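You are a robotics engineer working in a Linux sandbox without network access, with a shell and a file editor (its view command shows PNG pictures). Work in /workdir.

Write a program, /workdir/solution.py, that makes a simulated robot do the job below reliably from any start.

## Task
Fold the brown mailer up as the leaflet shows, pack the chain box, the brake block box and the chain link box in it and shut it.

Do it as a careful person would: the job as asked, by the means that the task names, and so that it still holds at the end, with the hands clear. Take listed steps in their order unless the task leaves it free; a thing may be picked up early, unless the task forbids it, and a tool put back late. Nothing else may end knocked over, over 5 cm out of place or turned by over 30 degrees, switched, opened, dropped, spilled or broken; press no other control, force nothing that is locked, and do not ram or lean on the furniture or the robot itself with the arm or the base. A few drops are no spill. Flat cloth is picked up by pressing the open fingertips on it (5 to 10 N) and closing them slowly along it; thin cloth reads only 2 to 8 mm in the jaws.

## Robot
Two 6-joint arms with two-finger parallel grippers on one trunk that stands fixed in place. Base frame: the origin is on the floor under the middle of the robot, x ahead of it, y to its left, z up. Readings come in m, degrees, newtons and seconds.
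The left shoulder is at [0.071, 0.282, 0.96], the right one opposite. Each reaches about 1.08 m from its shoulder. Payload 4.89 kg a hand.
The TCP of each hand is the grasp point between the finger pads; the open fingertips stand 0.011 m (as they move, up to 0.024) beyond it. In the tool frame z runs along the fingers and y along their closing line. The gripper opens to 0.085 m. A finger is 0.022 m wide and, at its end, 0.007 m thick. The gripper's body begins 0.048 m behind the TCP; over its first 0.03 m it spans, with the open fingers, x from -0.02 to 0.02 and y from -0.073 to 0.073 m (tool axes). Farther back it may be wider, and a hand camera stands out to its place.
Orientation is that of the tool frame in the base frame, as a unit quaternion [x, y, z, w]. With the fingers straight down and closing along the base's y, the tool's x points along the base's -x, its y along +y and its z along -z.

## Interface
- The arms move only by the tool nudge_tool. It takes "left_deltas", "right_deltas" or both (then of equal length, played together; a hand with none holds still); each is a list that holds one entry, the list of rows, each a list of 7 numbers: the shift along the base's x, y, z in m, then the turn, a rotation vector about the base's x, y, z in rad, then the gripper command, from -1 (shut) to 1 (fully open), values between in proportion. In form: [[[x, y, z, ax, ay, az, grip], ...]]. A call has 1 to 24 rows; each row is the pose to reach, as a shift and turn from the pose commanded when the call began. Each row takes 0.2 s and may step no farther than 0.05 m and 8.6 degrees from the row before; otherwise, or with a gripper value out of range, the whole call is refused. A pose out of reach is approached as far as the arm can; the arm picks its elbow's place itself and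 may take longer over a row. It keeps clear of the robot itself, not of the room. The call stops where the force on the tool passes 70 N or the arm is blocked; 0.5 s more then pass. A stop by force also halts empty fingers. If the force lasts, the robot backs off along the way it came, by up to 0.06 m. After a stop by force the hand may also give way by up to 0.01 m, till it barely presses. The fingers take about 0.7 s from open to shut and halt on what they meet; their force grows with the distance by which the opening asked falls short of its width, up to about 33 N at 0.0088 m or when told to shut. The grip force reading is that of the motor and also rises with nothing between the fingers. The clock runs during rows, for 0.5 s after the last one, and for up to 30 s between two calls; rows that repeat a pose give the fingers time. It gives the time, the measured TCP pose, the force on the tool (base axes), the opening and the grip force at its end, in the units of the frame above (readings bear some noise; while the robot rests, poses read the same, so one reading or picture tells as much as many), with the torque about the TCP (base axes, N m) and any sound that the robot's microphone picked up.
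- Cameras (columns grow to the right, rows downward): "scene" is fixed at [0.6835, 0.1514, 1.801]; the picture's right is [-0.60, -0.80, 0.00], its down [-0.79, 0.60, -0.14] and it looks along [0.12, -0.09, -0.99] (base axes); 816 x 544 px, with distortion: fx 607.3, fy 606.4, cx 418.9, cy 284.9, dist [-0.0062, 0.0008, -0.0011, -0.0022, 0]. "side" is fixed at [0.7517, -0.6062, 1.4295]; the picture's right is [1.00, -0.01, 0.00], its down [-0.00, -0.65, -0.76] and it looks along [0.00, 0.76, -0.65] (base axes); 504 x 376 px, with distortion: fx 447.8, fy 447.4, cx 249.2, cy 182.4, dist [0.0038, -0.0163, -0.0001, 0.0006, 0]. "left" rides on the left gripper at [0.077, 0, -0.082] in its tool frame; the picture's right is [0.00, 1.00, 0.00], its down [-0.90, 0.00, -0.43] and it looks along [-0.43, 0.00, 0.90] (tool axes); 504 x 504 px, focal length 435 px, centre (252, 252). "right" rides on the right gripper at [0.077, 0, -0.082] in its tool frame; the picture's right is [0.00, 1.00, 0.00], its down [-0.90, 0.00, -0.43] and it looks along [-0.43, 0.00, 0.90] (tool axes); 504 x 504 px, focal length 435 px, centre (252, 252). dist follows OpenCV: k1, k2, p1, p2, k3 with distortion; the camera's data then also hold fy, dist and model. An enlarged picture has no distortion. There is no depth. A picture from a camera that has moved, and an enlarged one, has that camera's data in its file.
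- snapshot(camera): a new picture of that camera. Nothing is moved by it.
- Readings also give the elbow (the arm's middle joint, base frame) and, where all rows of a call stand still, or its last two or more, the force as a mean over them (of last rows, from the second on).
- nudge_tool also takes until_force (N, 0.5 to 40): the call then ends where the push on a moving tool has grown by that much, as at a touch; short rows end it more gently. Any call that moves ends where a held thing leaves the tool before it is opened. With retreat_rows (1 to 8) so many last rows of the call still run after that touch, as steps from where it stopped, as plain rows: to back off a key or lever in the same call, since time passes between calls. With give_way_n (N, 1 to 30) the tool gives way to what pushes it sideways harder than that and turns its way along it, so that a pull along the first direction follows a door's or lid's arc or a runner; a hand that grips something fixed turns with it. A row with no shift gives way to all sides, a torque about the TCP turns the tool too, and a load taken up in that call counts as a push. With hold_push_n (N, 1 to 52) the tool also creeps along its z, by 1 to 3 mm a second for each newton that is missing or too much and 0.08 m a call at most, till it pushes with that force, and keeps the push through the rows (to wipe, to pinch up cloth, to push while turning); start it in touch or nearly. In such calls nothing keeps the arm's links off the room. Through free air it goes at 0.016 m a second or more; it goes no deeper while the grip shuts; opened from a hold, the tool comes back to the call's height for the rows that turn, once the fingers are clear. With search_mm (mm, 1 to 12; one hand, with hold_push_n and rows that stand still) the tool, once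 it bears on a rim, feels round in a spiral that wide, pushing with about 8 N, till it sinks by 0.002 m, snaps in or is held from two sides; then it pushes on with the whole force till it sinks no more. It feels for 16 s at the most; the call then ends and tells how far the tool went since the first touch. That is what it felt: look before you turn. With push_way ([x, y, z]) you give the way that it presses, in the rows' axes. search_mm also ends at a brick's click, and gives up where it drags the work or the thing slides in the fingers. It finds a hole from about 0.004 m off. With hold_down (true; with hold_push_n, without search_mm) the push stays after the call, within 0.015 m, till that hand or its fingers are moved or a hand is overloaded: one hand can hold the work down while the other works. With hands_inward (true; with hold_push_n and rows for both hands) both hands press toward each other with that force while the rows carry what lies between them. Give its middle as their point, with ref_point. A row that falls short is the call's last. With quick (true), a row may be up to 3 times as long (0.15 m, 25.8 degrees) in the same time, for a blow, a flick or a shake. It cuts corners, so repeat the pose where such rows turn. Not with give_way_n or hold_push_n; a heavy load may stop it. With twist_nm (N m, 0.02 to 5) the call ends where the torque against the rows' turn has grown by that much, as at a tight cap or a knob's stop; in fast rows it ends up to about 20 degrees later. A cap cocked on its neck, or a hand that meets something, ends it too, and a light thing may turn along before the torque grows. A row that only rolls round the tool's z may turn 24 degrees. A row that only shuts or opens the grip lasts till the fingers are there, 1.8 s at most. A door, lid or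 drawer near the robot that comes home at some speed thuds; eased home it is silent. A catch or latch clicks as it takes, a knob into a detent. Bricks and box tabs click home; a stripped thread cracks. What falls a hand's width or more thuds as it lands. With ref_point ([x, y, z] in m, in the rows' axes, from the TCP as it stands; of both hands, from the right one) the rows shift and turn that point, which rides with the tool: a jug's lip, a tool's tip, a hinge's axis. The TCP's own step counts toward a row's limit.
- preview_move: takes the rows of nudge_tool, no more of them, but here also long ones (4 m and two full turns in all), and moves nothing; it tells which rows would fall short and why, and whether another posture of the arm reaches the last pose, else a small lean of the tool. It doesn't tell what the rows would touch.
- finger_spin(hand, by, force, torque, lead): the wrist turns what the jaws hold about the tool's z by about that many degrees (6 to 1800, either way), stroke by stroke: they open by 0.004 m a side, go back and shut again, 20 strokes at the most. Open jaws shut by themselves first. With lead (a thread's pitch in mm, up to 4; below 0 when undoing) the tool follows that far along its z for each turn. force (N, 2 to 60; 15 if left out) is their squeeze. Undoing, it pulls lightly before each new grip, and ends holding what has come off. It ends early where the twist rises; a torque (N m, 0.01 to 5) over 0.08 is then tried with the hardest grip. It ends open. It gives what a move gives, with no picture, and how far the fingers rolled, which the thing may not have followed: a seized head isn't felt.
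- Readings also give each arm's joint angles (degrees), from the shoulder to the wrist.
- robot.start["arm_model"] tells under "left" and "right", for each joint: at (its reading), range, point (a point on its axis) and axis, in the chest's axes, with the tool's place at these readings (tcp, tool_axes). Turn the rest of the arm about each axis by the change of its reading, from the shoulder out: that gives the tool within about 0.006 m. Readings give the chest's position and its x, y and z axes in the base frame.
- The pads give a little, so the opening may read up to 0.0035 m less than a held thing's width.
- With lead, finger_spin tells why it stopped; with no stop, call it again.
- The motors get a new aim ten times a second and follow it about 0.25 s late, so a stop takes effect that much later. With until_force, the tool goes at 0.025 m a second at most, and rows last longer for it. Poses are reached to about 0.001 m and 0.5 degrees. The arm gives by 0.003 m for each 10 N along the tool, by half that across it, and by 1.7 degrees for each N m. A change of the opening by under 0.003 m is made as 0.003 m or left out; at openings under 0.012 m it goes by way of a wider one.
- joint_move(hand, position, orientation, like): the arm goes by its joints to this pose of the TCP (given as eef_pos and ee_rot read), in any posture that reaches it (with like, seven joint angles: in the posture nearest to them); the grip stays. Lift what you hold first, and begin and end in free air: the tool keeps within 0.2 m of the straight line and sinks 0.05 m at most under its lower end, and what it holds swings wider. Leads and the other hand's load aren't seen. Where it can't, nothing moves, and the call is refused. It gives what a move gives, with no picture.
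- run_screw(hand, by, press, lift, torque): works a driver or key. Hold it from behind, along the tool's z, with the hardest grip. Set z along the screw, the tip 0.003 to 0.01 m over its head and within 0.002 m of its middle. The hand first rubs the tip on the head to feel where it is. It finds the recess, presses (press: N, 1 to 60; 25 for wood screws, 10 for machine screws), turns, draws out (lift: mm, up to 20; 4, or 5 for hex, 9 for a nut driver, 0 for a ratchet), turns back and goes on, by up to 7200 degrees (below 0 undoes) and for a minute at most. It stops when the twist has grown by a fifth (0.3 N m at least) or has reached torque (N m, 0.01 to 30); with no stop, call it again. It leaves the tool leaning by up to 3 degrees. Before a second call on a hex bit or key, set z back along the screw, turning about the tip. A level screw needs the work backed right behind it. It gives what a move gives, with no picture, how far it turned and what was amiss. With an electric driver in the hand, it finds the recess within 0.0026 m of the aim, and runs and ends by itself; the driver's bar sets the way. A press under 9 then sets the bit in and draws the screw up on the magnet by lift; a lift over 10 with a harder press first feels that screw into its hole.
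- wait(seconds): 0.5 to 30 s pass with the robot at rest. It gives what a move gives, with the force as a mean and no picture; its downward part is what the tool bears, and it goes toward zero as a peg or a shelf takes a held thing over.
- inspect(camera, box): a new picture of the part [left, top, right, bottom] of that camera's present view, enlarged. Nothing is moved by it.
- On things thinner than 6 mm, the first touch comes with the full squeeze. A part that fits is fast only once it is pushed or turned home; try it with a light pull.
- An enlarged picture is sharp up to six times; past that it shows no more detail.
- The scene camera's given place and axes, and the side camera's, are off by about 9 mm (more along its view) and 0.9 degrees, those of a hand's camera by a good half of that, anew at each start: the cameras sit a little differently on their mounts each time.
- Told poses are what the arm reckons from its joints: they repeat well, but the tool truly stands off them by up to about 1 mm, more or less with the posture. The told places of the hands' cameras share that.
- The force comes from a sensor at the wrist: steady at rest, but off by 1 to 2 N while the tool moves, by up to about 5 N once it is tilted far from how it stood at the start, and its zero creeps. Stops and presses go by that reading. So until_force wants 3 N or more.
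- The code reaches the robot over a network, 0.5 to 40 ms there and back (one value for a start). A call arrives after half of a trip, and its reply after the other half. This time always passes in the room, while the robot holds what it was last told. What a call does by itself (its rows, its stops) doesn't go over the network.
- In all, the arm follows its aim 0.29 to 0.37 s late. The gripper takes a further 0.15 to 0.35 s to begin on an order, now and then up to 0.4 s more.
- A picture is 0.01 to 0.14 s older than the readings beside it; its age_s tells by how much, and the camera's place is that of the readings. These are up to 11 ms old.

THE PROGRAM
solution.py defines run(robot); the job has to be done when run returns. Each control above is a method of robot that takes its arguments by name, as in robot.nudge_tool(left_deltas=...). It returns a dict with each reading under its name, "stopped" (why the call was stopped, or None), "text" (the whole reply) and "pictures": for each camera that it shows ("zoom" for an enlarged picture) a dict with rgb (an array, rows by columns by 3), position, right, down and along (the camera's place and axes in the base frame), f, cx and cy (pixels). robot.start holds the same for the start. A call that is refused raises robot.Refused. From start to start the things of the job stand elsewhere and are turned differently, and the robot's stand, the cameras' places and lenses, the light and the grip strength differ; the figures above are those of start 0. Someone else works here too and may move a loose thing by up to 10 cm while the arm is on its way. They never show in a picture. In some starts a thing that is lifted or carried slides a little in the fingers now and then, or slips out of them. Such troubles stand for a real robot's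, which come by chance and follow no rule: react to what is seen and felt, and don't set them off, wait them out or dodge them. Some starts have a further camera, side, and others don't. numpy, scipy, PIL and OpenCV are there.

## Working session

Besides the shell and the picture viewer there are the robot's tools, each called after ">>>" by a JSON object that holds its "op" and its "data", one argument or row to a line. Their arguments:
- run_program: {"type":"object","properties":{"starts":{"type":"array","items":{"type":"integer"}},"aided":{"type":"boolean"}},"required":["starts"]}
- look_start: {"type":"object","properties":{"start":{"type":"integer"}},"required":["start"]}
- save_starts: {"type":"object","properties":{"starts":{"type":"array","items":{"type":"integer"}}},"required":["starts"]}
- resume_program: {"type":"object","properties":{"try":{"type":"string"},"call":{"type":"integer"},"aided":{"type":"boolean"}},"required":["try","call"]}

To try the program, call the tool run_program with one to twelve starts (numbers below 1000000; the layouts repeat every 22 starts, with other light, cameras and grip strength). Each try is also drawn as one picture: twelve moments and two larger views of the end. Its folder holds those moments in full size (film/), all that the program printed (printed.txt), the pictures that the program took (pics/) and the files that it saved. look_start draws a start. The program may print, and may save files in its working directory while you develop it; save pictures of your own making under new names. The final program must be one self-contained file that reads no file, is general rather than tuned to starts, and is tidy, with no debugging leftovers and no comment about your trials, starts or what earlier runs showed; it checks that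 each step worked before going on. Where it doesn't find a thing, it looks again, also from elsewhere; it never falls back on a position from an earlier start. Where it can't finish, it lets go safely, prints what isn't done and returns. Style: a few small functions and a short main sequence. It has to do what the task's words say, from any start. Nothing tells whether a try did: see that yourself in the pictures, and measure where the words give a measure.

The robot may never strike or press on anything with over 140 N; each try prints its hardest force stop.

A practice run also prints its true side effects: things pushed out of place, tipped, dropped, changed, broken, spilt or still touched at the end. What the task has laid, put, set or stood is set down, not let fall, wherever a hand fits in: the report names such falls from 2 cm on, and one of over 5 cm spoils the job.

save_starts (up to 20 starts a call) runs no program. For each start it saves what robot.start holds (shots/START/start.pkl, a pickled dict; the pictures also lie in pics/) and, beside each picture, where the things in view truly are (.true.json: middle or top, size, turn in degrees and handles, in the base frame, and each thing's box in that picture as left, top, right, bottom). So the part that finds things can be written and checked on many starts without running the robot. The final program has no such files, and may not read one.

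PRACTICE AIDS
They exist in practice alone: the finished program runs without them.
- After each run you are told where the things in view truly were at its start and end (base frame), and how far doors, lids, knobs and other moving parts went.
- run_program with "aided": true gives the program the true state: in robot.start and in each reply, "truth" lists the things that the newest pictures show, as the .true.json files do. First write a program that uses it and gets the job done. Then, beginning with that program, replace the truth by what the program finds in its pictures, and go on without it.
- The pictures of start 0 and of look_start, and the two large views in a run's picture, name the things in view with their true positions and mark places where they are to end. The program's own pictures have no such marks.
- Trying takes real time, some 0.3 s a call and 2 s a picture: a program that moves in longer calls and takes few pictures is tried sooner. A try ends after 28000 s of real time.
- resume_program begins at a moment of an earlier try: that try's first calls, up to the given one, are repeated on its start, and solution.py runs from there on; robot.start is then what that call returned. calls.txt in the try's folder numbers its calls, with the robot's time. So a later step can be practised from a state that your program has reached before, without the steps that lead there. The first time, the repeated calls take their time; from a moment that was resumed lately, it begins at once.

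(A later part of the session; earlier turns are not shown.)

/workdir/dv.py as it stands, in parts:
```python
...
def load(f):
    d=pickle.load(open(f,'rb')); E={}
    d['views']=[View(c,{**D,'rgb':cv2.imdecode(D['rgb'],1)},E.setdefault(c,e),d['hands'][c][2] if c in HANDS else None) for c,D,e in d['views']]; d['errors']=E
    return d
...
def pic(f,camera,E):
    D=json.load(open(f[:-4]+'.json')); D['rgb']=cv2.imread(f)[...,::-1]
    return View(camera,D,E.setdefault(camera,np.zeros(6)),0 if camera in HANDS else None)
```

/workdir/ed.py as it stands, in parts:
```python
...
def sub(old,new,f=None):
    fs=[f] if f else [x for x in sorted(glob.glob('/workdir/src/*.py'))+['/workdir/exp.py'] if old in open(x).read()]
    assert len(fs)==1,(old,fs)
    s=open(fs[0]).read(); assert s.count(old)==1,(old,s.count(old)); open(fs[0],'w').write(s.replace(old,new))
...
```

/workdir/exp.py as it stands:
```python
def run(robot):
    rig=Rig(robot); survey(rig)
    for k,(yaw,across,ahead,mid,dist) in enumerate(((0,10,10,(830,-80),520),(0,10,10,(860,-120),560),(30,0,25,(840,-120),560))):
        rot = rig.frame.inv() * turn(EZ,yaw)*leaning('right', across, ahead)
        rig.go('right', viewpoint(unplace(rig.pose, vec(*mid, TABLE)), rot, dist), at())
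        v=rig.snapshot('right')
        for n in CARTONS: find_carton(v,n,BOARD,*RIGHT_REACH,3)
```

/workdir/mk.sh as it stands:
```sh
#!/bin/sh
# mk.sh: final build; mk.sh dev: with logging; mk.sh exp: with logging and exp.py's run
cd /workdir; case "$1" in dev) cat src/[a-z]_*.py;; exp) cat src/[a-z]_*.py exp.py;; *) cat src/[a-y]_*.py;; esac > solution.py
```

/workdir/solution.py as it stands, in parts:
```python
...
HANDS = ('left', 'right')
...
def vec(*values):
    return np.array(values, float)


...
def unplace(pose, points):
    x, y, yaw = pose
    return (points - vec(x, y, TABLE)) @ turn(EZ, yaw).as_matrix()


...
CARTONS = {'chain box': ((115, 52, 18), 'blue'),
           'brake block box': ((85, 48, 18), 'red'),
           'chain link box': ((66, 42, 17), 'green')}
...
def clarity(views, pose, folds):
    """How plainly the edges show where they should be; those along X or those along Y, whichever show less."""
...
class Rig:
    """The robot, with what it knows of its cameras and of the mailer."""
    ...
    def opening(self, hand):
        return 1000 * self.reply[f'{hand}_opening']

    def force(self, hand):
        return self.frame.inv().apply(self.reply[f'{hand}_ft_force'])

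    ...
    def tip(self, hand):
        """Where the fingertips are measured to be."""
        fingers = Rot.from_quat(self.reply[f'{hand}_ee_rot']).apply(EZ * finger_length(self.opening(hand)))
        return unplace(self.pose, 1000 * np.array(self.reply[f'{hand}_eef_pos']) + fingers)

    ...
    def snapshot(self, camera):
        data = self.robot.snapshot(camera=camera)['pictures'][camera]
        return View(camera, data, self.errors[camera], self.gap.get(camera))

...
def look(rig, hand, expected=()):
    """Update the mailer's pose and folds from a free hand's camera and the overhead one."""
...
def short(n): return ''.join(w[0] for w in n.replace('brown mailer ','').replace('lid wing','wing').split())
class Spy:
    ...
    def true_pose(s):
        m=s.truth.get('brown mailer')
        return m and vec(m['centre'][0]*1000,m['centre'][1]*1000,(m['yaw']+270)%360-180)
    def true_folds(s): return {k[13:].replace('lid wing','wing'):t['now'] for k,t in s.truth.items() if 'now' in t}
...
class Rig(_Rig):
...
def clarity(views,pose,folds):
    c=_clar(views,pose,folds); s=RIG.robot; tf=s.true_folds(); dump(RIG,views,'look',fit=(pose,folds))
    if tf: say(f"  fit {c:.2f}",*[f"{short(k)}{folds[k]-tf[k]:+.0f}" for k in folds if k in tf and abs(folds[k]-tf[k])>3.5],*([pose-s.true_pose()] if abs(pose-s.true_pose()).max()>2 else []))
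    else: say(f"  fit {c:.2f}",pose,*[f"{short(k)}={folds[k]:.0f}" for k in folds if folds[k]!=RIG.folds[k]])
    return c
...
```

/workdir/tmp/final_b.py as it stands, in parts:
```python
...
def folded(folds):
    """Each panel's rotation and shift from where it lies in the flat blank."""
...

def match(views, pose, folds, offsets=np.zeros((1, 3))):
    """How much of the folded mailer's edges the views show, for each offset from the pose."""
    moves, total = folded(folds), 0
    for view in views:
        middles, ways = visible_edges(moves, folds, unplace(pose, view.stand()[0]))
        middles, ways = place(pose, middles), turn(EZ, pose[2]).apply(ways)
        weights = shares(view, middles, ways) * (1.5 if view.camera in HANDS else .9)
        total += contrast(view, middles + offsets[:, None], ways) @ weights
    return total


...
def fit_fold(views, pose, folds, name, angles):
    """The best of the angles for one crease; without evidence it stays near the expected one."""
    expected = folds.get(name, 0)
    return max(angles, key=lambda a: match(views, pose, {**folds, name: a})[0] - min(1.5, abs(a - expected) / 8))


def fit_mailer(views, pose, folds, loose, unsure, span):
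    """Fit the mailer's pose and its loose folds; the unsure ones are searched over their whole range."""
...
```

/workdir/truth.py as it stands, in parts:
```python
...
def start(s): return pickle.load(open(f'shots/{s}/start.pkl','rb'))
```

View /workdir/tmp/m.jpg

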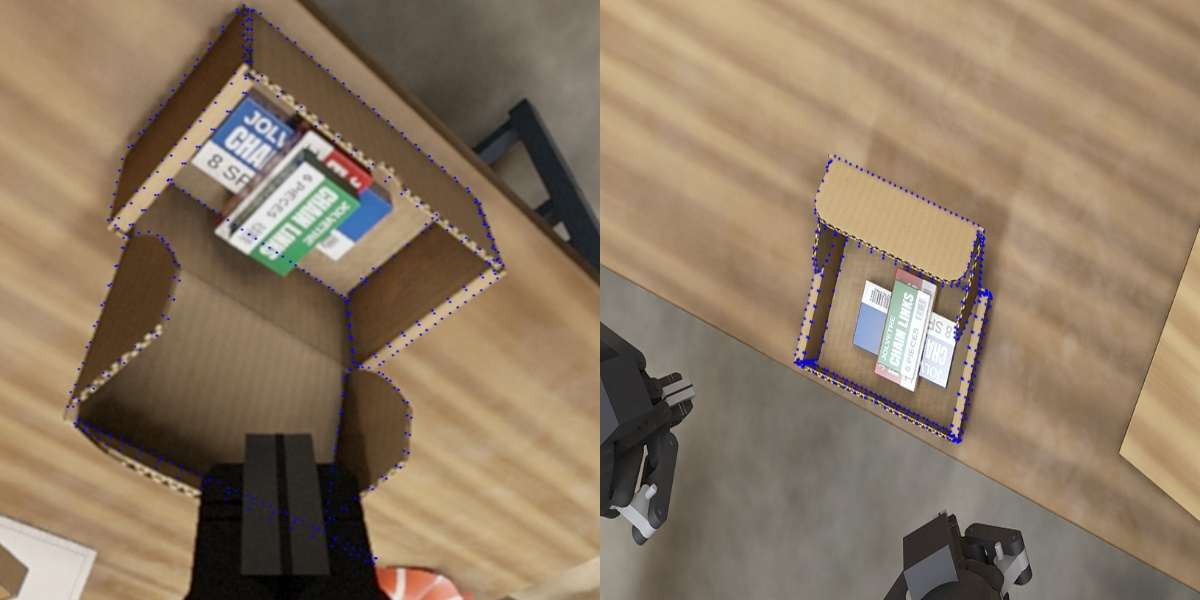

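```bash
cd /workdir && sh mk.sh dev && cat >> solution.py <<'E'

def run(robot):
    robot.start['pictures']={c:robot.snapshot(camera=c)['pictures'][c] for c in ('scene','left','right')}
    rig=Rig(robot); s=rig.robot
    for c in ('scene','left','right'): rig.snapshot(c)
    rig.pose=s.true_pose()
    print(rig.pose,{short(k):v for k,v in s.true_folds().items()})
    for k in CARTONS:
        t=s.truth.get(k)
        if t: print(k,unplace(rig.pose,vec(*t['centre'])*1000),t['yaw']-rig.pose[2],t['tilt'])
    for h in HANDS: print(h,rig.tip(h),rig.force(h),rig.opening(h))
E
cp solution.py tmp/peek.py
```

```text
(no output)
```

>>> {"op": "resume_program", "data": {
  "try": "081_start112",
  "call": 295,
  "aided": true
}}

```text
start 112: the program ran to its end; ended at 650 s after 6 calls; force stops 0; side effects: none; picture: runs/083_start112/film.png
truly, at the start (base frame, m): brown mailer middle [0.763, 0.29, 0.741], turned -73.0 degrees; chain box middle [0.699, -0.152, 0.758], turned 83.0 degrees; brown mailer inside top [0.767, 0.291, 0.743], turned -73.0 degrees; brake block box middle [0.786, -0.161, 0.758], turned 78.0 degrees; chain link box middle [0.869, -0.184, 0.757], turned 85.0 degrees; brown mailer left front ear middle [0.642, 0.373, 0.741], turned to -0.0 degrees (shut 90.0, open 0.0); brown mailer front wall middle [0.674, 0.263, 0.741], turned to 0.0 degrees (shut 90.0, open 0.0); brown mailer left outer wall middle [0.725, 0.414, 0.741], turned to -0.0 degrees (shut 90.0, open 0.0); brown mailer right front ear middle [0.709, 0.153, 0.741], turned to -0.0 degrees (shut 90.0, open 0.0); brown mailer left wall top middle [0.713, 0.452, 0.741], turned to 0.0 degrees (shut 90.0, open 0.0); brown mailer left inner wall middle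 [0.702, 0.49, 0.741], turned to 0.0 degrees (shut 90.0, open 0.0); order board middle [0.786, -0.166, 0.744], turned 81.0 degrees; brown mailer right outer wall middle [0.801, 0.166, 0.741], turned to -0.0 degrees (shut 90.0, open 0.0); brown mailer left back ear middle [0.817, 0.427, 0.741], turned to 0.0 degrees (shut 90.0, open 0.0); brown mailer back wall middle [0.852, 0.317, 0.741], turned to -0.0 degrees (shut 90.0, open 0.0); brown mailer right wall top middle [0.813, 0.127, 0.741], turned to 0.0 degrees (shut 90.0, open 0.0)
truly, at the end (base frame, m): brown mailer middle [0.672, 0.204, 0.741], turned -88.0 degrees; chain box middle [0.672, 0.194, 0.752], turned 92.0 degrees; brown mailer inside top [0.676, 0.204, 0.743], turned -88.0 degrees; brake block box middle [0.676, 0.194, 0.77], turned 2.0 degrees; chain link box middle [0.675, 0.193, 0.787], turned 2.0 degrees; brown mailer tuck flap middle [0.738, 0.206, 0.943], turned to 61.8 degrees (shut 90.0, open 0.0); brown mailer right lid wing middle [0.722, 0.126, 0.874], turned to 95.1 degrees (shut 90.0, open 0.0); brown mailer left lid wing middle [0.717, 0.285, 0.874], turned to 94.9 degrees (shut 90.0, open 0.0); brown mailer right wall top middle [0.675, 0.114, 0.815], turned to 89.7 degrees (shut 90.0, open 0.0); brown mailer left wall top middle [0.669, 0.294, 0.814], turned to 92.2 degrees (shut 90.0, open 0.0); brown mailer lid middle [0.745, 0.206, 0.867], turned to -16.0 degrees (shut 90.0, open 0.0); brown mailer right front ear middle [0.643, 0.113, 0.777], turned to 89.5 degrees (shut 90.0, open 0.0); brown mailer left front ear middle [0.637, 0.293, 0.777], turned to 89.5 degrees (shut 90.0, open 0.0); brown mailer right outer wall middle [0.675, 0.11, 0.778], turned to 89.6 degrees (shut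 90.0, open 0.0); brown mailer right inner wall middle [0.675, 0.118, 0.779], turned to 89.8 degrees (shut 90.0, open 0.0); brown mailer left outer wall middle [0.669, 0.297, 0.778], turned to 89.6 degrees (shut 90.0, open 0.0)
truly, parts that move: brown mailer left front ear turns from 90 (shut) to 0 (open) degrees: -0 at the start, -5.3 to 164.3 on the way, 89.5 at the end; brown mailer front wall turns from 90 (shut) to 0 (open) degrees: 0 at the start, -4 to 137.6 on the way, 89 at the end; brown mailer left outer wall turns from 90 (shut) to 0 (open) degrees: -0 at the start, -0 to 90.4 on the way, 89.6 at the end; brown mailer right front ear turns from 90 (shut) to 0 (open) degrees: -0 at the start, -5.3 to 165.4 on the way, 89.5 at the end; brown mailer left wall top turns from 90 (shut) to 0 (open) degrees: 0 at the start, -0.3 to 94.9 on the way, 92.2 at the end; brown mailer left inner wall turns from 90 (shut) to 0 (open) degrees: 0 at the start, 0 to 149.9 on the way, 87.2 at the end; brown mailer right outer wall turns from 90 (shut) to 0 (open) degrees: -0 at the start, -0 to 90.4 on the way, 89.6 at the end; brown mailer left back ear turns from 90 (shut) to 0 (open) degrees: 0 at the start, 0 to 163 on the way, 89.5 at the end
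[672. 204.   2.] {'tf': 61.8, 'rw': 95.1, 'lw': 94.9, 'rwt': 89.7, 'lwt': 92.2, 'l': -16.0, 'rfe': 89.5, 'lfe': 89.5, 'row': 89.6, 'riw': 89.8, 'low': 89.6}
chain box [ -0.3 -10.   12. ] 90.0 0
brake block box [  3.6 -10.1  30. ] 0.0 0
chain link box [  2.6 -11.1  47. ] 0.0 0
left [-88.8 115.6 323.4] [-0.1  1.2  0.3] 0.0
right [ -92.4 -112.1  322.5] [0.  0.5 0.3] 0.0
```

>>> {"op": "resume_program", "data": {
  "try": "081_start123",
  "call": 268,
  "aided": true
}}

```text
start 123: the program ran to its end; ended at 595 s after 6 calls; force stops 0; side effects: mailer left side is still touched; mailer left inner is still touched; mailer front is still touched; picture: runs/084_start123/film.png
truly, at the start (base frame, m): brown mailer middle [0.76, 0.342, 0.741], turned -99.0 degrees; chain box middle [0.695, -0.043, 0.758], turned 75.0 degrees; brown mailer inside top [0.764, 0.342, 0.743], turned -99.0 degrees; brake block box middle [0.78, -0.064, 0.758], turned 70.0 degrees; chain link box middle [0.859, -0.097, 0.757], turned 77.0 degrees; order board middle [0.779, -0.069, 0.744], turned 73.0 degrees; brown mailer front wall middle [0.669, 0.357, 0.741], turned to 0.0 degrees (shut 90.0, open 0.0); brown mailer left front ear middle [0.688, 0.471, 0.741], turned to -0.0 degrees (shut 90.0, open 0.0); brown mailer right inner wall middle [0.726, 0.136, 0.741], turned to 0.0 degrees (shut 90.0, open 0.0); brown mailer right front ear middle [0.651, 0.244, 0.741], turned to -0.0 degrees (shut 90.0, open 0.0); brown mailer right wall top middle [0.733, 0.175, 0.741], turned to 0.0 degrees (shut 90.0, open 0.0); brown mailer left outer wall middle [0.781, 0.471, 0.741], turned to -0.0 degrees (shut 90.0, open 0.0); brown mailer left wall top middle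 [0.788, 0.51, 0.741], turned to 0.0 degrees (shut 90.0, open 0.0); brown mailer right outer wall middle [0.739, 0.214, 0.741], turned to -0.0 degrees (shut 90.0, open 0.0); brown mailer left inner wall middle [0.794, 0.549, 0.741], turned to 0.0 degrees (shut 90.0, open 0.0); brown mailer back wall middle [0.852, 0.327, 0.741], turned to -0.0 degrees (shut 90.0, open 0.0)
truly, at the end (base frame, m): brown mailer middle [0.675, 0.194, 0.742], turned -89.0 degrees; chain box middle [0.677, 0.188, 0.752], turned 91.0 degrees; brown mailer inside top [0.679, 0.194, 0.743], turned -89.0 degrees; brake block box middle [0.682, 0.183, 0.77], turned 2.0 degrees; chain link box middle [0.68, 0.184, 0.788], turned 1.0 degrees; brown mailer left front ear middle [0.641, 0.283, 0.777], turned to 89.5 degrees (shut 90.0, open 0.0); brown mailer left wall top middle [0.673, 0.284, 0.814], turned to 93.5 degrees (shut 90.0, open 0.0); brown mailer left outer wall middle [0.673, 0.287, 0.778], turned to 89.9 degrees (shut 90.0, open 0.0); brown mailer left inner wall middle [0.673, 0.281, 0.778], turned to 86.9 degrees (shut 90.0, open 0.0); brown mailer right lid wing middle [0.751, 0.087, 0.867], turned to -1.3 degrees (shut 90.0, open 0.0); brown mailer left back ear middle [0.705, 0.285, 0.777], turned to 89.5 degrees (shut 90.0, open 0.0); brown mailer front wall middle [0.618, 0.193, 0.778], turned to 88.9 degrees (shut 90.0, open 0.0); brown mailer right back ear middle [0.709, 0.105, 0.777], turned to 89.5 degrees (shut 90.0, open 0.0); brown mailer left lid wing middle [0.742, 0.305, 0.868], turned to 5.1 degrees (shut 90.0, open 0.0); brown mailer back wall middle [0.732, 0.196, 0.778], turned to 89.4 degrees (shut 90.0, open 0.0); brown mailer right wall top middle [0.677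, 0.104, 0.815], turned to 90.8 degrees (shut 90.0, open 0.0)
truly, parts that move: brown mailer front wall turns from 90 (shut) to 0 (open) degrees: 0 at the start, -4.3 to 138.1 on the way, 88.9 at the end; brown mailer left front ear turns from 90 (shut) to 0 (open) degrees: -0 at the start, -6.1 to 163 on the way, 89.5 at the end; brown mailer right inner wall turns from 90 (shut) to 0 (open) degrees: 0 at the start, 0 to 148.8 on the way, 88.7 at the end; brown mailer right front ear turns from 90 (shut) to 0 (open) degrees: -0 at the start, -6.1 to 162.9 on the way, 89.5 at the end; brown mailer right wall top turns from 90 (shut) to 0 (open) degrees: 0 at the start, -0.2 to 93.5 on the way, 90.8 at the end; brown mailer left outer wall turns from 90 (shut) to 0 (open) degrees: -0 at the start, -0 to 90.4 on the way, 89.9 at the end; brown mailer left wall top turns from 90 (shut) to 0 (open) degrees: 0 at the start, -0.3 to 94.6 on the way, 93.5 at the end; brown mailer right outer wall turns from 90 (shut) to 0 (open) degrees: -0 at the start, -0 to 90.4 on the way, 89.6 at the end
[675. 194.   1.] {'lfe': 89.5, 'lwt': 93.5, 'low': 89.9, 'liw': 86.9, 'rw': -1.3, 'lbe': 89.5, 'fw': 88.9, 'rbe': 89.5, 'lw': 5.1, 'bw': 89.4, 'rwt': 90.8}
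chain box [ 1.9 -6.  12. ] 90.0 0
brake block box [  6.8 -11.1  30. ] 1.0 0
chain link box [  4.8 -10.1  48. ] 0.0 0
left [-22.2  90.1  47.6] [ 1.3 -1.  13.2] 9.6
right [ 110.7 -127.4   90.4] [-3.4  0.2 -1. ] 0.0
```

>>> {"op": "resume_program", "data": {
  "try": "081_start112",
  "call": 300,
  "aided": true
}}

```text
start 112: the program ran to its end; ended at 664 s after 6 calls; force stops 0; side effects: mailer lid is still touched; mailer flap is still touched; picture: runs/085_start112/film.png
truly, at the start (base frame, m): brown mailer middle [0.763, 0.29, 0.741], turned -73.0 degrees; chain box middle [0.699, -0.152, 0.758], turned 83.0 degrees; brown mailer inside top [0.767, 0.291, 0.743], turned -73.0 degrees; brake block box middle [0.786, -0.161, 0.758], turned 78.0 degrees; chain link box middle [0.869, -0.184, 0.757], turned 85.0 degrees; brown mailer left front ear middle [0.642, 0.373, 0.741], turned to -0.0 degrees (shut 90.0, open 0.0); brown mailer front wall middle [0.674, 0.263, 0.741], turned to 0.0 degrees (shut 90.0, open 0.0); brown mailer left outer wall middle [0.725, 0.414, 0.741], turned to -0.0 degrees (shut 90.0, open 0.0); brown mailer right front ear middle [0.709, 0.153, 0.741], turned to -0.0 degrees (shut 90.0, open 0.0); brown mailer left wall top middle [0.713, 0.452, 0.741], turned to 0.0 degrees (shut 90.0, open 0.0); brown mailer left inner wall middle [0.702, 0.49, 0.741], turned to 0.0 degrees (shut 90.0, open 0.0); order board middle [0.786, -0.166, 0.744], turned 81.0 degrees; brown mailer right outer wall middle [0.801, 0.166, 0.741], turned to -0.0 degrees (shut 90.0, open 0.0); brown mailer left back ear middle [0.817, 0.427, 0.741], turned to 0.0 degrees (shut 90.0, open 0.0); brown mailer back wall middle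 [0.852, 0.317, 0.741], turned to -0.0 degrees (shut 90.0, open 0.0); brown mailer right wall top middle [0.813, 0.127, 0.741], turned to 0.0 degrees (shut 90.0, open 0.0)
truly, at the end (base frame, m): brown mailer middle [0.672, 0.204, 0.741], turned -88.0 degrees; chain box middle [0.673, 0.194, 0.752], turned 92.0 degrees; brown mailer inside top [0.676, 0.204, 0.743], turned -88.0 degrees; brake block box middle [0.676, 0.194, 0.77], turned 2.0 degrees; chain link box middle [0.675, 0.193, 0.787], turned 2.0 degrees; brown mailer tuck flap middle [0.628, 0.202, 0.838], turned to 111.2 degrees (shut 90.0, open 0.0); brown mailer lid middle [0.681, 0.204, 0.843], turned to 58.3 degrees (shut 90.0, open 0.0); brown mailer left lid wing middle [0.665, 0.283, 0.819], turned to 94.8 degrees (shut 90.0, open 0.0); brown mailer front wall middle [0.616, 0.202, 0.778], turned to 89.4 degrees (shut 90.0, open 0.0); brown mailer left wall top middle [0.67, 0.294, 0.814], turned to 92.1 degrees (shut 90.0, open 0.0); brown mailer right lid wing middle [0.67, 0.124, 0.819], turned to 95.0 degrees (shut 90.0, open 0.0); brown mailer left front ear middle [0.638, 0.293, 0.777], turned to 89.5 degrees (shut 90.0, open 0.0); brown mailer left inner wall middle [0.67, 0.29, 0.778], turned to 87.3 degrees (shut 90.0, open 0.0); brown mailer left outer wall middle [0.67, 0.297, 0.778], turned to 89.6 degrees (shut 90.0, open 0.0); brown mailer back wall middle [0.728, 0.206, 0.778], turned to 90.8 degrees (shut 90.0, open 0.0); brown mailer right wall top middle [0.675, 0.114, 0.815], turned to 89.6 degrees (shut 90.0, open 0.0)
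truly, parts that move: brown mailer left front ear turns from 90 (shut) to 0 (open) degrees: -0 at the start, -0 to 89.5 on the way, 89.5 at the end; brown mailer front wall turns from 90 (shut) to 0 (open) degrees: 0 at the start, 0 to 89.4 on the way, 89.4 at the end; brown mailer left outer wall turns from 90 (shut) to 0 (open) degrees: -0 at the start, -0 to 89.6 on the way, 89.6 at the end; brown mailer right front ear turns from 90 (shut) to 0 (open) degrees: -0 at the start, -0 to 89.5 on the way, 89.5 at the end; brown mailer left wall top turns from 90 (shut) to 0 (open) degrees: 0 at the start, 0 to 92.2 on the way, 92.1 at the end; brown mailer left inner wall turns from 90 (shut) to 0 (open) degrees: 0 at the start, 0 to 87.3 on the way, 87.3 at the end; brown mailer right outer wall turns from 90 (shut) to 0 (open) degrees: -0 at the start, -0 to 89.6 on the way, 89.6 at the end; brown mailer left back ear turns from 90 (shut) to 0 (open) degrees: 0 at the start, 0 to 0 on the way, 0 at the end
[672. 204.   2.] {'tf': 111.2, 'l': 58.3, 'lw': 94.8, 'fw': 89.4, 'lwt': 92.1, 'rw': 95.0, 'lfe': 89.5, 'liw': 87.3, 'low': 89.6, 'bw': 90.8, 'rwt': 89.6}
chain box [  0.7 -10.   12. ] 90.0 0
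brake block box [  3.6 -10.1  30. ] 0.0 0
chain link box [  2.6 -11.1  47. ] 0.0 0
left [-21.6  15.4  93.7] [-2.8  1.4  5.1] 55.9
right [ -92.4 -112.5  322.4] [0.3 0.8 0.4] 0.0
```

>>> {"op": "resume_program", "data": {
  "try": "081_start123",
  "call": 269,
  "aided": true
}}

```text
start 123: the program ran to its end; ended at 599 s after 6 calls; force stops 0; side effects: mailer left side is still touched; mailer left inner is still touched; mailer front is still touched; mailer right dust is still touched; picture: runs/086_start123/film.png
truly, at the start (base frame, m): brown mailer middle [0.76, 0.342, 0.741], turned -99.0 degrees; chain box middle [0.695, -0.043, 0.758], turned 75.0 degrees; brown mailer inside top [0.764, 0.342, 0.743], turned -99.0 degrees; brake block box middle [0.78, -0.064, 0.758], turned 70.0 degrees; chain link box middle [0.859, -0.097, 0.757], turned 77.0 degrees; order board middle [0.779, -0.069, 0.744], turned 73.0 degrees; brown mailer front wall middle [0.669, 0.357, 0.741], turned to 0.0 degrees (shut 90.0, open 0.0); brown mailer left front ear middle [0.688, 0.471, 0.741], turned to -0.0 degrees (shut 90.0, open 0.0); brown mailer right inner wall middle [0.726, 0.136, 0.741], turned to 0.0 degrees (shut 90.0, open 0.0); brown mailer right front ear middle [0.651, 0.244, 0.741], turned to -0.0 degrees (shut 90.0, open 0.0); brown mailer right wall top middle [0.733, 0.175, 0.741], turned to 0.0 degrees (shut 90.0, open 0.0); brown mailer left outer wall middle [0.781, 0.471, 0.741], turned to -0.0 degrees (shut 90.0, open 0.0); brown mailer left wall top middle [0.788, 0.51, 0.741], turned to 0.0 degrees (shut 90.0, open 0.0); brown mailer right outer wall middle [0.739, 0.214, 0.741], turned to -0.0 degrees (shut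 90.0, open 0.0); brown mailer left inner wall middle [0.794, 0.549, 0.741], turned to 0.0 degrees (shut 90.0, open 0.0); brown mailer back wall middle [0.852, 0.327, 0.741], turned to -0.0 degrees (shut 90.0, open 0.0)
truly, at the end (base frame, m): brown mailer middle [0.674, 0.194, 0.742], turned -89.0 degrees; chain box middle [0.675, 0.188, 0.752], turned 91.0 degrees; brake block box middle [0.681, 0.183, 0.77], turned 1.0 degrees; chain link box middle [0.679, 0.183, 0.787], turned 0.0 degrees; brown mailer left front ear middle [0.641, 0.283, 0.777], turned to 89.5 degrees (shut 90.0, open 0.0); brown mailer left wall top middle [0.673, 0.284, 0.814], turned to 93.5 degrees (shut 90.0, open 0.0); brown mailer left outer wall middle [0.673, 0.287, 0.778], turned to 89.8 degrees (shut 90.0, open 0.0); brown mailer left inner wall middle [0.673, 0.28, 0.778], turned to 86.9 degrees (shut 90.0, open 0.0); brown mailer right lid wing middle [0.709, 0.086, 0.865], turned to 19.7 degrees (shut 90.0, open 0.0); brown mailer lid middle [0.717, 0.194, 0.868], turned to 12.4 degrees (shut 90.0, open 0.0); brown mailer left back ear middle [0.703, 0.284, 0.776], turned to 89.5 degrees (shut 90.0, open 0.0); brown mailer right wall top middle [0.675, 0.103, 0.814], turned to 90.7 degrees (shut 90.0, open 0.0); brown mailer front wall middle [0.617, 0.193, 0.778], turned to 88.8 degrees (shut 90.0, open 0.0); brown mailer left lid wing middle [0.713, 0.303, 0.867], turned to 5.1 degrees (shut 90.0, open 0.0); brown mailer tuck flap middle [0.697, 0.194, 0.953], turned to -0.9 degrees (shut 90.0, open 0.0); brown mailer back wall middle [0.73, 0.194, 0.778], turned to 91.1 degrees (shut 90.0, open 0.0)
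truly, parts that move: brown mailer front wall turns from 90 (shut) to 0 (open) degrees: 0 at the start, 0 to 88.9 on the way, 88.8 at the end; brown mailer left front ear turns from 90 (shut) to 0 (open) degrees: -0 at the start, -0 to 89.5 on the way, 89.5 at the end; brown mailer right inner wall turns from 90 (shut) to 0 (open) degrees: 0 at the start, 0 to 88.7 on the way, 88.7 at the end; brown mailer right front ear turns from 90 (shut) to 0 (open) degrees: -0 at the start, -0 to -0 on the way, -0 at the end; brown mailer right wall top turns from 90 (shut) to 0 (open) degrees: 0 at the start, 0 to 90.8 on the way, 90.7 at the end; brown mailer left outer wall turns from 90 (shut) to 0 (open) degrees: -0 at the start, -0 to 89.9 on the way, 89.8 at the end; brown mailer left wall top turns from 90 (shut) to 0 (open) degrees: 0 at the start, 0 to 93.5 on the way, 93.5 at the end; brown mailer right outer wall turns from 90 (shut) to 0 (open) degrees: -0 at the start, -0 to 89.6 on the way, 89.6 at the end
[674. 194.   1.] {'lfe': 89.5, 'lwt': 93.5, 'low': 89.8, 'liw': 86.9, 'rw': 19.7, 'l': 12.4, 'rwt': 90.7, 'fw': 88.8, 'lw': 5.1, 'tf': -0.9, 'bw': 91.1, 'riw': 88.7, 'lbe': 89.5}
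chain box [ 0.9 -6.  12. ] 90.0 0
brake block box [  6.8 -11.1  30. ] 0.0 0
chain link box [  4.8 -11.1  47. ] -1.0 0
left [-21.2  89.8  47.7] [-0.1  0.8 13.4] 9.6
right [ 67.2 -38.5 117.8] [-0.8 -1.  -0.6] 0.0
```

```bash
cd /workdir && cat ev.py; for d in runs/069_* runs/07[0-7]_* runs/079_* runs/080_* runs/082_*; do [ -f $d/log.txt ] && awk -v d=$d '{if($1+0>0){n=$1; if($2!~/^look/)w=$2}} /^  fit/ && / l[+-]|\[/ {print d,n,w,$0}' $d/log.txt; done | cut -c6-120
```

```text
"re-fit all saved looks; prints errors"
from dv import *
import collections
from multiprocessing import Pool
cv2.setNumThreads(1)
def one(a):
    f,unsure=a; d=load(f); prior=d['folds']
    free={'lid','tuck flap'}|(set() if prior.get('right wall top',0)>60 else {'front wall','back wall'})
    loose=[n for n in prior if n in unsure or n in free]
    t=time.time(); p,fo=fit_mailer(d['views'],d['pose'],prior,loose,unsure,25); t=time.time()-t
    tf=d['true_folds']
    return f,t,clarity(d['views'],p,fo),p-d['true_pose'],d['fit'][0]-d['true_pose'],{n:(fo[n]-tf[n],d['fit'][1][n]-tf[n]) for n in loose if n in tf}
jobs=[]
EXP={'back wall':(55,90),'front wall':(80,),'lid':(-15,-16,90),'tuck flap':(61,),'ear':(90,),'inner wall':(89,),'wing':(94,)}
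for r in sorted(glob.glob(sys.argv[1])):
    old={}
    for f in sorted(glob.glob(r+'/v_*look.pkl')):
        d=pickle.load(open(f,'rb')); ch=[n for n,v in d['folds'].items() if old.get(n)!=v]
        if len(ch)>1: ch=[n for n in ch if n=='lid']
        jobs.append((f,ch)); old=d['fit'][1]
with Pool(2) as P: res=P.map(one,jobs)
E=collections.defaultdict(list)
for f,t,c,dp,dp0,e in res:
    for n,v in e.items(): E[n].append(v)
    bad={short(n):(round(v[0]),round(v[1])) for n,v in e.items() if max(map(abs,v))>5.5}
    if bad or abs(dp).max()>2.5 or c<.26: print(f[5:-9],f'{c:.2f}',dp,bad)
print('time',np.mean([r[1] for r in res]),'pose rms',np.sqrt(np.mean([r[3]**2 for r in res],0))*10,np.sqrt(np.mean([r[4]**2 for r in res],0))*10)
print({short(n):np.sqrt(np.mean(np.square(v),0)) for n,v in E.items()})
069_start0 165 lock_sides:11   fit 0.38 riw-5 l-4 rwt+4
069_start0 174 raise_outer_wall:15   fit 0.31 riw-5 l-4 rwt+4
069_start0 296 shut_lid:28   fit 0.47 riw-7 l+4 rwt+8 tf+7
069_start1 297 shut_lid:28   fit 0.46 [-2.8  0.8  0.4]
069_start2 165 lock_sides:11   fit 0.42 l-4
069_start2 174 raise_outer_wall:15   fit 0.39 l-5
069_start3 297 shut_lid:28   fit 0.47 riw-4 l+5 rwt+5
069_start4 165 lock_sides:11   fit 0.37 l-4
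069_start4 174 raise_outer_wall:15   fit 0.27 l-4
069_start4 296 shut_lid:28   fit 0.53 riw-5 l+4 rwt+5 tf-6
069_start5 304 shut_lid:28   fit 0.50 l+4 tf+8
070_start52 133 lean_lid_back:7   fit 0.32 l-13
070_start52 144 raise_outer_wall:15   fit 0.22 l-12
070_start52 147 raise_outer_wall:15   fit 0.28 l-14
070_start52 169 lock_sides:10   fit 0.32 l-9
070_start53 143 raise_outer_wall:15   fit 0.22 fw-4 [ 0.9 -2.2 -0.7]
070_start53 271 crease_wing:11   fit 0.38 [ 0.  -2.1 -0.5]
070_start54 183 lock_sides:10   fit 0.43 l-4
070_start54 192 raise_outer_wall:15   fit 0.32 l-4
070_start54 219 draw_box_near:7   fit 0.39 liw+4 lwt-4 [-2.3  0.9 -0.3]
070_start54 328 shut_lid:28   fit 0.41 tf-4 [-2.1  1.2 -0.7]
070_start57 301 shut_lid:28   fit 0.54 l+4 tf-7
070_start59 166 lock_sides:10   fit 0.37 l-4
070_start59 175 raise_outer_wall:15   fit 0.32 l-4
070_start59 304 shut_lid:28   fit 0.43 tf-5 [-2.5  0.5  0.2]
070_start62 165 lock_sides:10   fit 0.49 l-5
070_start62 174 raise_outer_wall:15   fit 0.35 l-5
070_start62 313 shut_lid:28   fit 0.49 l+4
077_start40 165 lock_sides:10   fit 0.37 l-5 rwt-4
077_start40 174 raise_outer_wall:15   fit 0.30 l-4 rwt-4
077_start40 302 shut_lid:28   fit 0.39 [-2.1  0.2 -0.3]
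077_start45 165 lock_sides:10   fit 0.36 l-4
077_start45 174 raise_outer_wall:15   fit 0.29 l-5
077_start58 165 lock_sides:10   fit 0.39 l-4
077_start58 174 raise_outer_wall:15   fit 0.31 l-4
077_start61 47 slide_blank:19   fit 0.52 [ 0.5 -2.1  0. ]
077_start61 107 pin:5   fit 0.32 [ 0.8 -2.4  0.5]
077_start61 114 fold_ear:11   fit 0.33 [ 1.3 -2.4  0.5]
077_start61 121 fold_ear:11   fit 0.35 [ 1.3 -2.4  0.5]
077_start61 132 crease_inner_wall:19   fit 0.39 [ 1.3 -2.4  0.5]
077_start61 143 hold_back_wall:11   fit 0.35 [ 0.7 -2.6  0.5]
077_start61 160 raise_outer_wall:15   fit 0.24 [ 1.4 -2.1  0.2]
080_start108 178 lock_sides:10   fit 0.42 l-4
080_start108 187 raise_outer_wall:15   fit 0.39 l-5
080_start110 170 lock_sides:10   fit 0.44 l-4
080_start110 179 raise_outer_wall:15   fit 0.35 l-4
080_start67 171 lock_sides:10   fit 0.34 l-4
080_start71 326 shut_lid:28   fit 0.49 [-2.2  0.7  0.3]
080_start72 171 lock_sides:10   fit 0.45 l-5
080_start72 180 raise_outer_wall:15   fit 0.35 l-5
080_start76 171 lock_sides:10   fit 0.41 l-5
080_start76 180 raise_outer_wall:15   fit 0.35 l-5
082_start112 170 lock_sides:10   fit 0.39 lbe+4 riw-4 l-4 rwt+4
082_start112 179 raise_outer_wall:15   fit 0.30 lbe+4 riw-4 l-4 rwt+4
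082_start123 170 lock_sides:10   fit 0.42 l-4
```

```bash
cd /workdir && ls runs/081_start123/pics | grep 'zoom.png' | tr '\n' ' '; ls runs/082_start123 | grep look | tr '\n' ' '; cat > t1.py <<'E'
from dv import *
Z=sorted(glob.glob('runs/081_start123/pics/*_zoom.png'))[1:]
F=sorted(glob.glob('runs/082_start123/v_*_look.pkl'))
print(len(Z),len(F))
ims=[]
for z,f in list(zip(Z,F))[11:20]:
    d=load(f); n=int(z.split('/')[-1][:3]); h=glob.glob(f'runs/081_start123/pics/{n-1:03}_*.png')[0]; cam=h.split('_')[-1][:-4]
    if cam!=d['views'][0].camera: print('mismatch',z); continue
    V=[pic(h,cam,d['errors']),pic(z,'scene',d['errors'])]
    pose,folds=fit_mailer(V,d['fit'][0],d['fit'][1],[],[],25)
    A=np.arange(-36,3,1.5)
    print(n,f[-12:],pose,folds.get('lid'),d['true_folds'].get('lid'),folds['back wall'])
    if 'lid' in folds:
      for v in V:
        s=np.array([match([v],pose,{**folds,'lid':a})[0] for a in A]); print('  ',v.camera[:1],' '.join(f'{x:3.0f}' for x in s-s.min()))
print('    ',' '.join(f'{x:3.0f}' for x in A))
E
python3 t1.py; for d in runs/069_* runs/07[0-7]_* runs/079_* runs/080_* runs/082_*; do [ -f $d/log.txt ] && grep -h 'shut_lid:2[13]' $d/log.txt | sed 's/.*shut_lid:2. //; s/ \(cb\|bbb\|clb\|[lr]w[t]*\|[lr]iw\)=[^ ]*//g' | tr '\n' '|' && echo; done | cut -c1-150 | awk 'NR%2'
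```

```text
003_zoom.png 042_zoom.png 063_zoom.png 076_zoom.png 085_zoom.png 094_zoom.png 108_zoom.png 118_zoom.png 127_zoom.png 135_zoom.png 148_zoom.png 152_zoom.png 160_zoom.png 167_zoom.png 179_zoom.png 183_zoom.png 207_zoom.png 217_zoom.png 246_zoom.png 254_zoom.png 308_zoom.png 315_zoom.png 323_zoom.png 330_zoom.png v_035_look.pkl v_051_look.pkl v_061_look.pkl v_068_look.pkl v_075_look.pkl v_086_look.pkl v_095_look.pkl v_102_look.pkl v_109_look.pkl v_120_look.pkl v_124_look.pkl v_131_look.pkl v_137_look.pkl v_148_look.pkl v_170_look.pkl v_179_look.pkl v_206_look.pkl v_213_look.pkl v_264_look.pkl v_271_look.pkl v_278_look.pkl v_287_look.pkl v_294_look.pkl v_298_look.pkl v_307_look.pkl 23 25
160 131_look.pkl [680.2 325.5   0.9] None 0.0 93.0
167 137_look.pkl [681.2 324.1   2. ] -17.5 -16.2 93.0
   r  26  25  26  27  27  27  28  29  14  14  14  18  18  16  13  10   9   8   7   6   5   3   2   2   1   0
   s  11  10  11  12  12  14  12  13   4   3   5   9  32  19   7   2   1   1   0   2   6   0   0   1   2   2
179 148_look.pkl [682.5 324.6   1.2] -17.5 -16.2 93.0
   r  23  22  22  22  21  21  20  20   6   6   8  10  14  14  11   6   4   5   5   4   3   3   2   2   1   0
   s  13  13  13  13  14  14  16  14   4   4   4   7  25  16   8   5   2   1   2   5   7   0   0   1   2   4
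mismatch runs/081_start123/pics/183_zoom.png
207 179_look.pkl [684.  323.4   1.5] -18.9 -15.6 90
   l  16  17  17  17  18  18  19  19  12  14  18  23  25  19  10   8   8   8   7   5   4   4   3   0   0   1
   s  11   9   8   8   8   7   7   9   9  10  12  23  25   9   5   1   0   0   1   2   9   3   1   2   2   3
217 206_look.pkl [682.8 201.   -1.4] -16.5 -15.5 90
   l   2   2   2   2   2   2   2   2   0   0   0   0   0   0   0   0   0   0   0   0   0   0   0   0   0   0
   s   1   2   1   0   0   1   1   3   4   1   2   2   1   2   2   1   0   1   1   2   5   5   0   1   1   2
mismatch runs/081_start123/pics/246_zoom.png
254 264_look.pkl [676.8 194.2   1.5] -17.0 -15.6 90
   r  19  19  19  18  18  18  18  18   9   8   9  12  15  13  11   6   5   3   2   1   0   0   1   0   0   0
   s  10  10   9  10  10  12  13  12   5   4   5   8  17  24  13   5   4   4   2   1   6   3   0   0   1   1
308 271_look.pkl [675.8 194.2   1.5] -17.5 -16.5 90
   r  15  14  14  14  14  13  13  12   3   3   3   4   7   6   4   1   0   0   0   0   0   1   0   0   2   1
   s  11  10  10  10  11  12  12  11   2   1   2   3   6  18   8   4   3   2   1   0   6   3   0   1   1   1
     -36 -34 -33 -32 -30 -28 -27 -26 -24 -22 -21 -20 -18 -16 -15 -14 -12 -10  -9  -8  -6  -4  -3  -2   0   2
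L(24,16,162) F(0,1,3) o42.9 bw=90 l=12 tf=112|L(-23,15,91) F(0,0,3) o54.9 bw=91 l=62 tf=110|

L(24,14,161) F(-1,1,3) o43.2 bw=90 l=11 tf=112|L(-23,14,92) F(-2,-1,4) o56.0 bw=91 l=59|
L(24,15,164) o42.1 bw=90 l=11 tf=108|L(-21,15,91) F(0,2,4) o53.2 bw=91 l=63 tf=112|
L(27,15,162) F(0,-1,3) o42.8 bw=90 l=12 tf=113|L(-21,15,91) F(-2,0,5) o54.0 M=1,-1,0 l=62 tf=112|
L(26,15,162) F(0,0,3) o42.9 bw=90 l=12 tf=112|L(-22,15,92) F(-3,1,5) o55.7 bw=91 l=60 tf=111|
L(27,15,162) F(0,0,3) o43.2 bw=90 l=14 tf=113|L(-21,15,93) F(-1,0,4) o56.4 M=2,0,0 bw=91 l=59 tf=110|
L(25,15,162) F(0,1,3) o42.7 bw=90 l=12 tf=111|L(-22,15,91) F(-3,0,3) o55.3 bw=91 l=60 tf=112|
L(23,16,163) F(0,0,3) o43.3 bw=91 l=12 tf=107|L(-21,15,93) F(-2,1,5) o54.7 l=59 tf=112|



L(25,14,162) F(0,1,3) o42.5 bw=90 l=12 tf=112|L(-21,15,91) F(-2,0,3) o52.8 bw=91 l=61 tf=114|
L(25,15,162) F(0,1,2) o42.8 bw=90 l=14 tf=112|L(-23,14,92) F(-1,0,4) o56.0 M=0,0,0 bw=91 l=60 tf=111|
L(25,15,162) F(0,0,3) o43.3 bw=90 l=13 tf=111|L(-22,15,91) F(-3,0,2) o54.8 M=2,0,0 bw=91 l=61 tf=110|
L(25,16,163) F(0,1,2) o42.7 bw=91 l=11 tf=113|L(-23,15,93) F(-3,-2,5) o56.0 l=59 tf=112|
L(26,15,163) F(0,1,3) o42.4 bw=90 l=13 tf=111|L(-21,15,93) F(-4,3,4) o54.9 M=1,-1,0 bw=91 l=59 tf=112|

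L(26,15,162) F(0,1,3) o42.7 bw=90 l=13 tf=112|L(-22,15,92) F(-3,1,4) o55.7 M=1,0,0 l=61 tf=110|
L(26,15,163) F(0,0,4) o42.8 bw=90 l=12 tf=112|L(-21,15,93) F(-3,-1,6) o54.4 M=0,0,0 bw=91 l=60|
L(26,15,163) F(0,0,3) o42.4 bw=90 l=12 tf=111|L(-22,15,94) F(-2,0,3) o56.0 M=0,0,-1 bw=91 l=58|

L(25,16,163) F(0,2,3) o42.2 bw=90 l=13 tf=111|L(-22,16,92) F(-3,0,4) o56.1 M=1,1,0 bw=91 l=60|
```

```bash
cd /workdir && cat ed.py && cat > t2.py <<'E'
from ed import *
sub('''def match(views, pose, folds, offsets=np.zeros((1, 3))):
    """How much of the folded mailer's edges the views show, for each offset from the pose."""
    moves, total = folded(folds), 0''','''def match(views, pose, folds, offsets=np.zeros((1, 3)), changed=()):
    """How much of the folded mailer's edges the views show, for each offset from the pose and with changed folds."""
    moves, total = folded(folds | dict(changed)), 0''')
sub('''    expected = folds.get(name, 0)
    return max(angles, key=lambda a: match(views, pose, {**folds, name: a})[0] - min(1.5, abs(a - expected) / 8))''',
'''    def score(angle):
        return match(views, pose, folds, changed={name: angle})[0] - min(1.5, abs(angle - folds[name]) / 8)

    return max(angles, key=score)''')
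E
python3 t2.py; python3 --version; ls -d runs/07[0-9]_*/log.txt runs/08*/log.txt | wc -l; timeout 570 python3 ev.py 'runs/070_*'
```

```text
import glob
def sub(old,new,f=None):
    fs=[f] if f else [x for x in sorted(glob.glob('/workdir/src/*.py'))+['/workdir/exp.py'] if old in open(x).read()]
    assert len(fs)==1,(old,fs)
    s=open(fs[0]).read(); assert s.count(old)==1,(old,s.count(old)); open(fs[0],'w').write(s.replace(old,new))
def func(name,new):
    import re
    for f in sorted(glob.glob('/workdir/src/[a-y]*.py')):
        s=open(f).read(); m=re.search(rf'^def {name}\(.*?\n\n\n',s,re.S|re.M)
        if m: open(f,'w').write(s[:m.start()]+(new.strip('\n')+'\n\n\n' if new else '')+s[m.end():]); return
    raise KeyError(name)
Python 3.13.15
41
070_start50/v_143 0.23 [-0.5  1.5  0.1] {}
070_start52/v_133 0.36 [-0.1  0.7 -0.1] {'l': (-2, -13)}
070_start52/v_144 0.22 [-0.1 -0.1 -0.4] {'l': (-12, -12)}
070_start52/v_147 0.30 [-0.1 -0.1 -0.4] {'l': (-1, -14)}
070_start52/v_169 0.31 [-0.8  1.4  0. ] {'l': (-6, -9)}
070_start53/v_143 0.22 [ 0.9 -2.2 -0.7] {}
070_start54/v_160 0.24 [-1.5  0.3 -0.8] {}
070_start57/v_301 0.54 [-0.2  0.5  0.6] {'tf': (-7, -7)}
070_start59/v_144 0.25 [-0.  -0.3  0. ] {}
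070_start59/v_304 0.43 [-2.5  0.5  0.2] {}
time 1.6604253780551073 pose rms [8.  8.4 4.3] [8.  8.4 4.3]
{'bw': array([0.7, 0.7]), 'fw': array([1.2, 1.2]), 'lfe': array([1.3, 1.3]), 'lbe': array([0.4, 0.4]), 'liw': array([1.6, 1.6]), 'rfe': array([1.2, 1.2]), 'rbe': array([0.7, 0.7]), 'riw': array([1.8, 1.8]), 'l': array([2.1, 2.8]), 'rw': array([0.8, 0.8]), 'tf': array([2.8, 2.8]), 'lw': array([1., 1.])}
```

```bash
cd /workdir && cp tmp/peek.py solution.py; cat > t3.py <<'E'
"failed folds must be seen as failed: fit the next step's expectation on the pictures before it"
from dv import *
from multiprocessing import Pool
cv2.setNumThreads(1)
def one(a):
    f,name,val=a; d=load(f); prior={**d['fit'][1],name:val}
    free={'lid','tuck flap'}|(set() if prior.get('right wall top',0)>60 else {'front wall','back wall'})
    loose=[n for n in prior if n==name or n in free]
    p,fo=fit_mailer(d['views'],d['fit'][0],prior,loose,[name],25)
    return f,name,round(fo[name]),d['true_folds'].get(name),round(clarity(d['views'],p,fo),2)
jobs=[]
for r in sorted(glob.glob('runs/080_*')):
    old=None
    for f in sorted(glob.glob(r+'/v_*look.pkl')):
        d=pickle.load(open(f,'rb'))
        if old:
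            ch=[n for n,v in d['folds'].items() if old[1].get(n)!=v]
            if len(ch)==1: jobs.append((old[0],ch[0],d['folds'][ch[0]]))
        old=f,d['fit'][1]
with Pool(2) as P: res=P.map(one,jobs)
print(len(res))
for r in res:
    if r[3] is None or abs(r[2]-r[3])>12: print(r)
E
python3 t3.py
```

```text
91
('runs/080_start110/v_095_look.pkl', 'right front ear', -24, -1.0, np.float64(0.34))
```

>>> {"op": "resume_program", "data": {
  "try": "081_start112",
  "call": 301,
  "aided": true
}}

```text
start 112: the program ran to its end; ended at 668 s after 6 calls; force stops 1, the hardest at 83 N; side effects: mailer lid is still touched; mailer flap is still touched; picture: runs/087_start112/film.png
truly, at the start (base frame, m): brown mailer middle [0.763, 0.29, 0.741], turned -73.0 degrees; chain box middle [0.699, -0.152, 0.758], turned 83.0 degrees; brown mailer inside top [0.767, 0.291, 0.743], turned -73.0 degrees; brake block box middle [0.786, -0.161, 0.758], turned 78.0 degrees; chain link box middle [0.869, -0.184, 0.757], turned 85.0 degrees; brown mailer left front ear middle [0.642, 0.373, 0.741], turned to -0.0 degrees (shut 90.0, open 0.0); brown mailer front wall middle [0.674, 0.263, 0.741], turned to 0.0 degrees (shut 90.0, open 0.0); brown mailer left outer wall middle [0.725, 0.414, 0.741], turned to -0.0 degrees (shut 90.0, open 0.0); brown mailer right front ear middle [0.709, 0.153, 0.741], turned to -0.0 degrees (shut 90.0, open 0.0); brown mailer left wall top middle [0.713, 0.452, 0.741], turned to 0.0 degrees (shut 90.0, open 0.0); brown mailer left inner wall middle [0.702, 0.49, 0.741], turned to 0.0 degrees (shut 90.0, open 0.0); order board middle [0.786, -0.166, 0.744], turned 81.0 degrees; brown mailer right outer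 wall middle [0.801, 0.166, 0.741], turned to -0.0 degrees (shut 90.0, open 0.0); brown mailer left back ear middle [0.817, 0.427, 0.741], turned to 0.0 degrees (shut 90.0, open 0.0); brown mailer back wall middle [0.852, 0.317, 0.741], turned to -0.0 degrees (shut 90.0, open 0.0); brown mailer right wall top middle [0.813, 0.127, 0.741], turned to 0.0 degrees (shut 90.0, open 0.0)
truly, at the end (base frame, m): brown mailer middle [0.642, 0.205, 0.741], turned -88.0 degrees; chain box middle [0.642, 0.195, 0.752], turned 92.0 degrees; brown mailer inside top [0.646, 0.205, 0.743], turned -88.0 degrees; brake block box middle [0.646, 0.195, 0.77], turned 2.0 degrees; chain link box middle [0.645, 0.194, 0.787], turned 3.0 degrees; brown mailer tuck flap middle [0.61, 0.204, 0.894], turned to 81.3 degrees (shut 90.0, open 0.0); brown mailer lid middle [0.669, 0.206, 0.861], turned to 32.1 degrees (shut 90.0, open 0.0); brown mailer left lid wing middle [0.643, 0.285, 0.846], turned to 94.8 degrees (shut 90.0, open 0.0); brown mailer left wall top middle [0.638, 0.295, 0.814], turned to 92.1 degrees (shut 90.0, open 0.0); brown mailer front wall middle [0.585, 0.203, 0.778], turned to 89.5 degrees (shut 90.0, open 0.0); brown mailer right lid wing middle [0.65, 0.125, 0.846], turned to 95.0 degrees (shut 90.0, open 0.0); brown mailer back wall middle [0.698, 0.207, 0.778], turned to 89.9 degrees (shut 90.0, open 0.0); brown mailer left inner wall middle [0.638, 0.291, 0.778], turned to 87.4 degrees (shut 90.0, open 0.0); brown mailer right wall top middle [0.645, 0.115, 0.815], turned to 89.5 degrees (shut 90.0, open 0.0); brown mailer left front ear middle [0.606, 0.294, 0.777], turned to 89.5 degrees (shut 90.0, open 0.0); brown mailer left outer wall middle [0.638,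 0.298, 0.778], turned to 89.6 degrees (shut 90.0, open 0.0)
truly, parts that move: brown mailer left front ear turns from 90 (shut) to 0 (open) degrees: -0 at the start, -0 to 89.5 on the way, 89.5 at the end; brown mailer front wall turns from 90 (shut) to 0 (open) degrees: 0 at the start, 0 to 89.5 on the way, 89.5 at the end; brown mailer left outer wall turns from 90 (shut) to 0 (open) degrees: -0 at the start, -0 to 89.6 on the way, 89.6 at the end; brown mailer right front ear turns from 90 (shut) to 0 (open) degrees: -0 at the start, -0 to 89.5 on the way, 89.5 at the end; brown mailer left wall top turns from 90 (shut) to 0 (open) degrees: 0 at the start, 0 to 92.1 on the way, 92.1 at the end; brown mailer left inner wall turns from 90 (shut) to 0 (open) degrees: 0 at the start, 0 to 87.4 on the way, 87.4 at the end; brown mailer right outer wall turns from 90 (shut) to 0 (open) degrees: -0 at the start, -0 to -0 on the way, -0 at the end; brown mailer left back ear turns from 90 (shut) to 0 (open) degrees: 0 at the start, 0 to 0 on the way, 0 at the end
[642. 205.   2.] {'tf': 81.3, 'l': 32.1, 'lw': 94.8, 'lwt': 92.1, 'fw': 89.5, 'rw': 95.0, 'bw': 89.9, 'liw': 87.4, 'rwt': 89.5, 'low': 89.6, 'riw': 89.9, 'lfe': 89.5}
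chain box [ -0.3 -10.   12. ] 90.0 0
brake block box [  3.6 -10.1  30. ] 0.0 0
chain link box [  2.6 -11.1  47. ] 1.0 0
left [-11.1  12.8 107.9] [0.4 1.8 3. ] 85.5
right [ -60.9 -115.2  321.6] [ 0.8 -0.   0.4] 0.0
```

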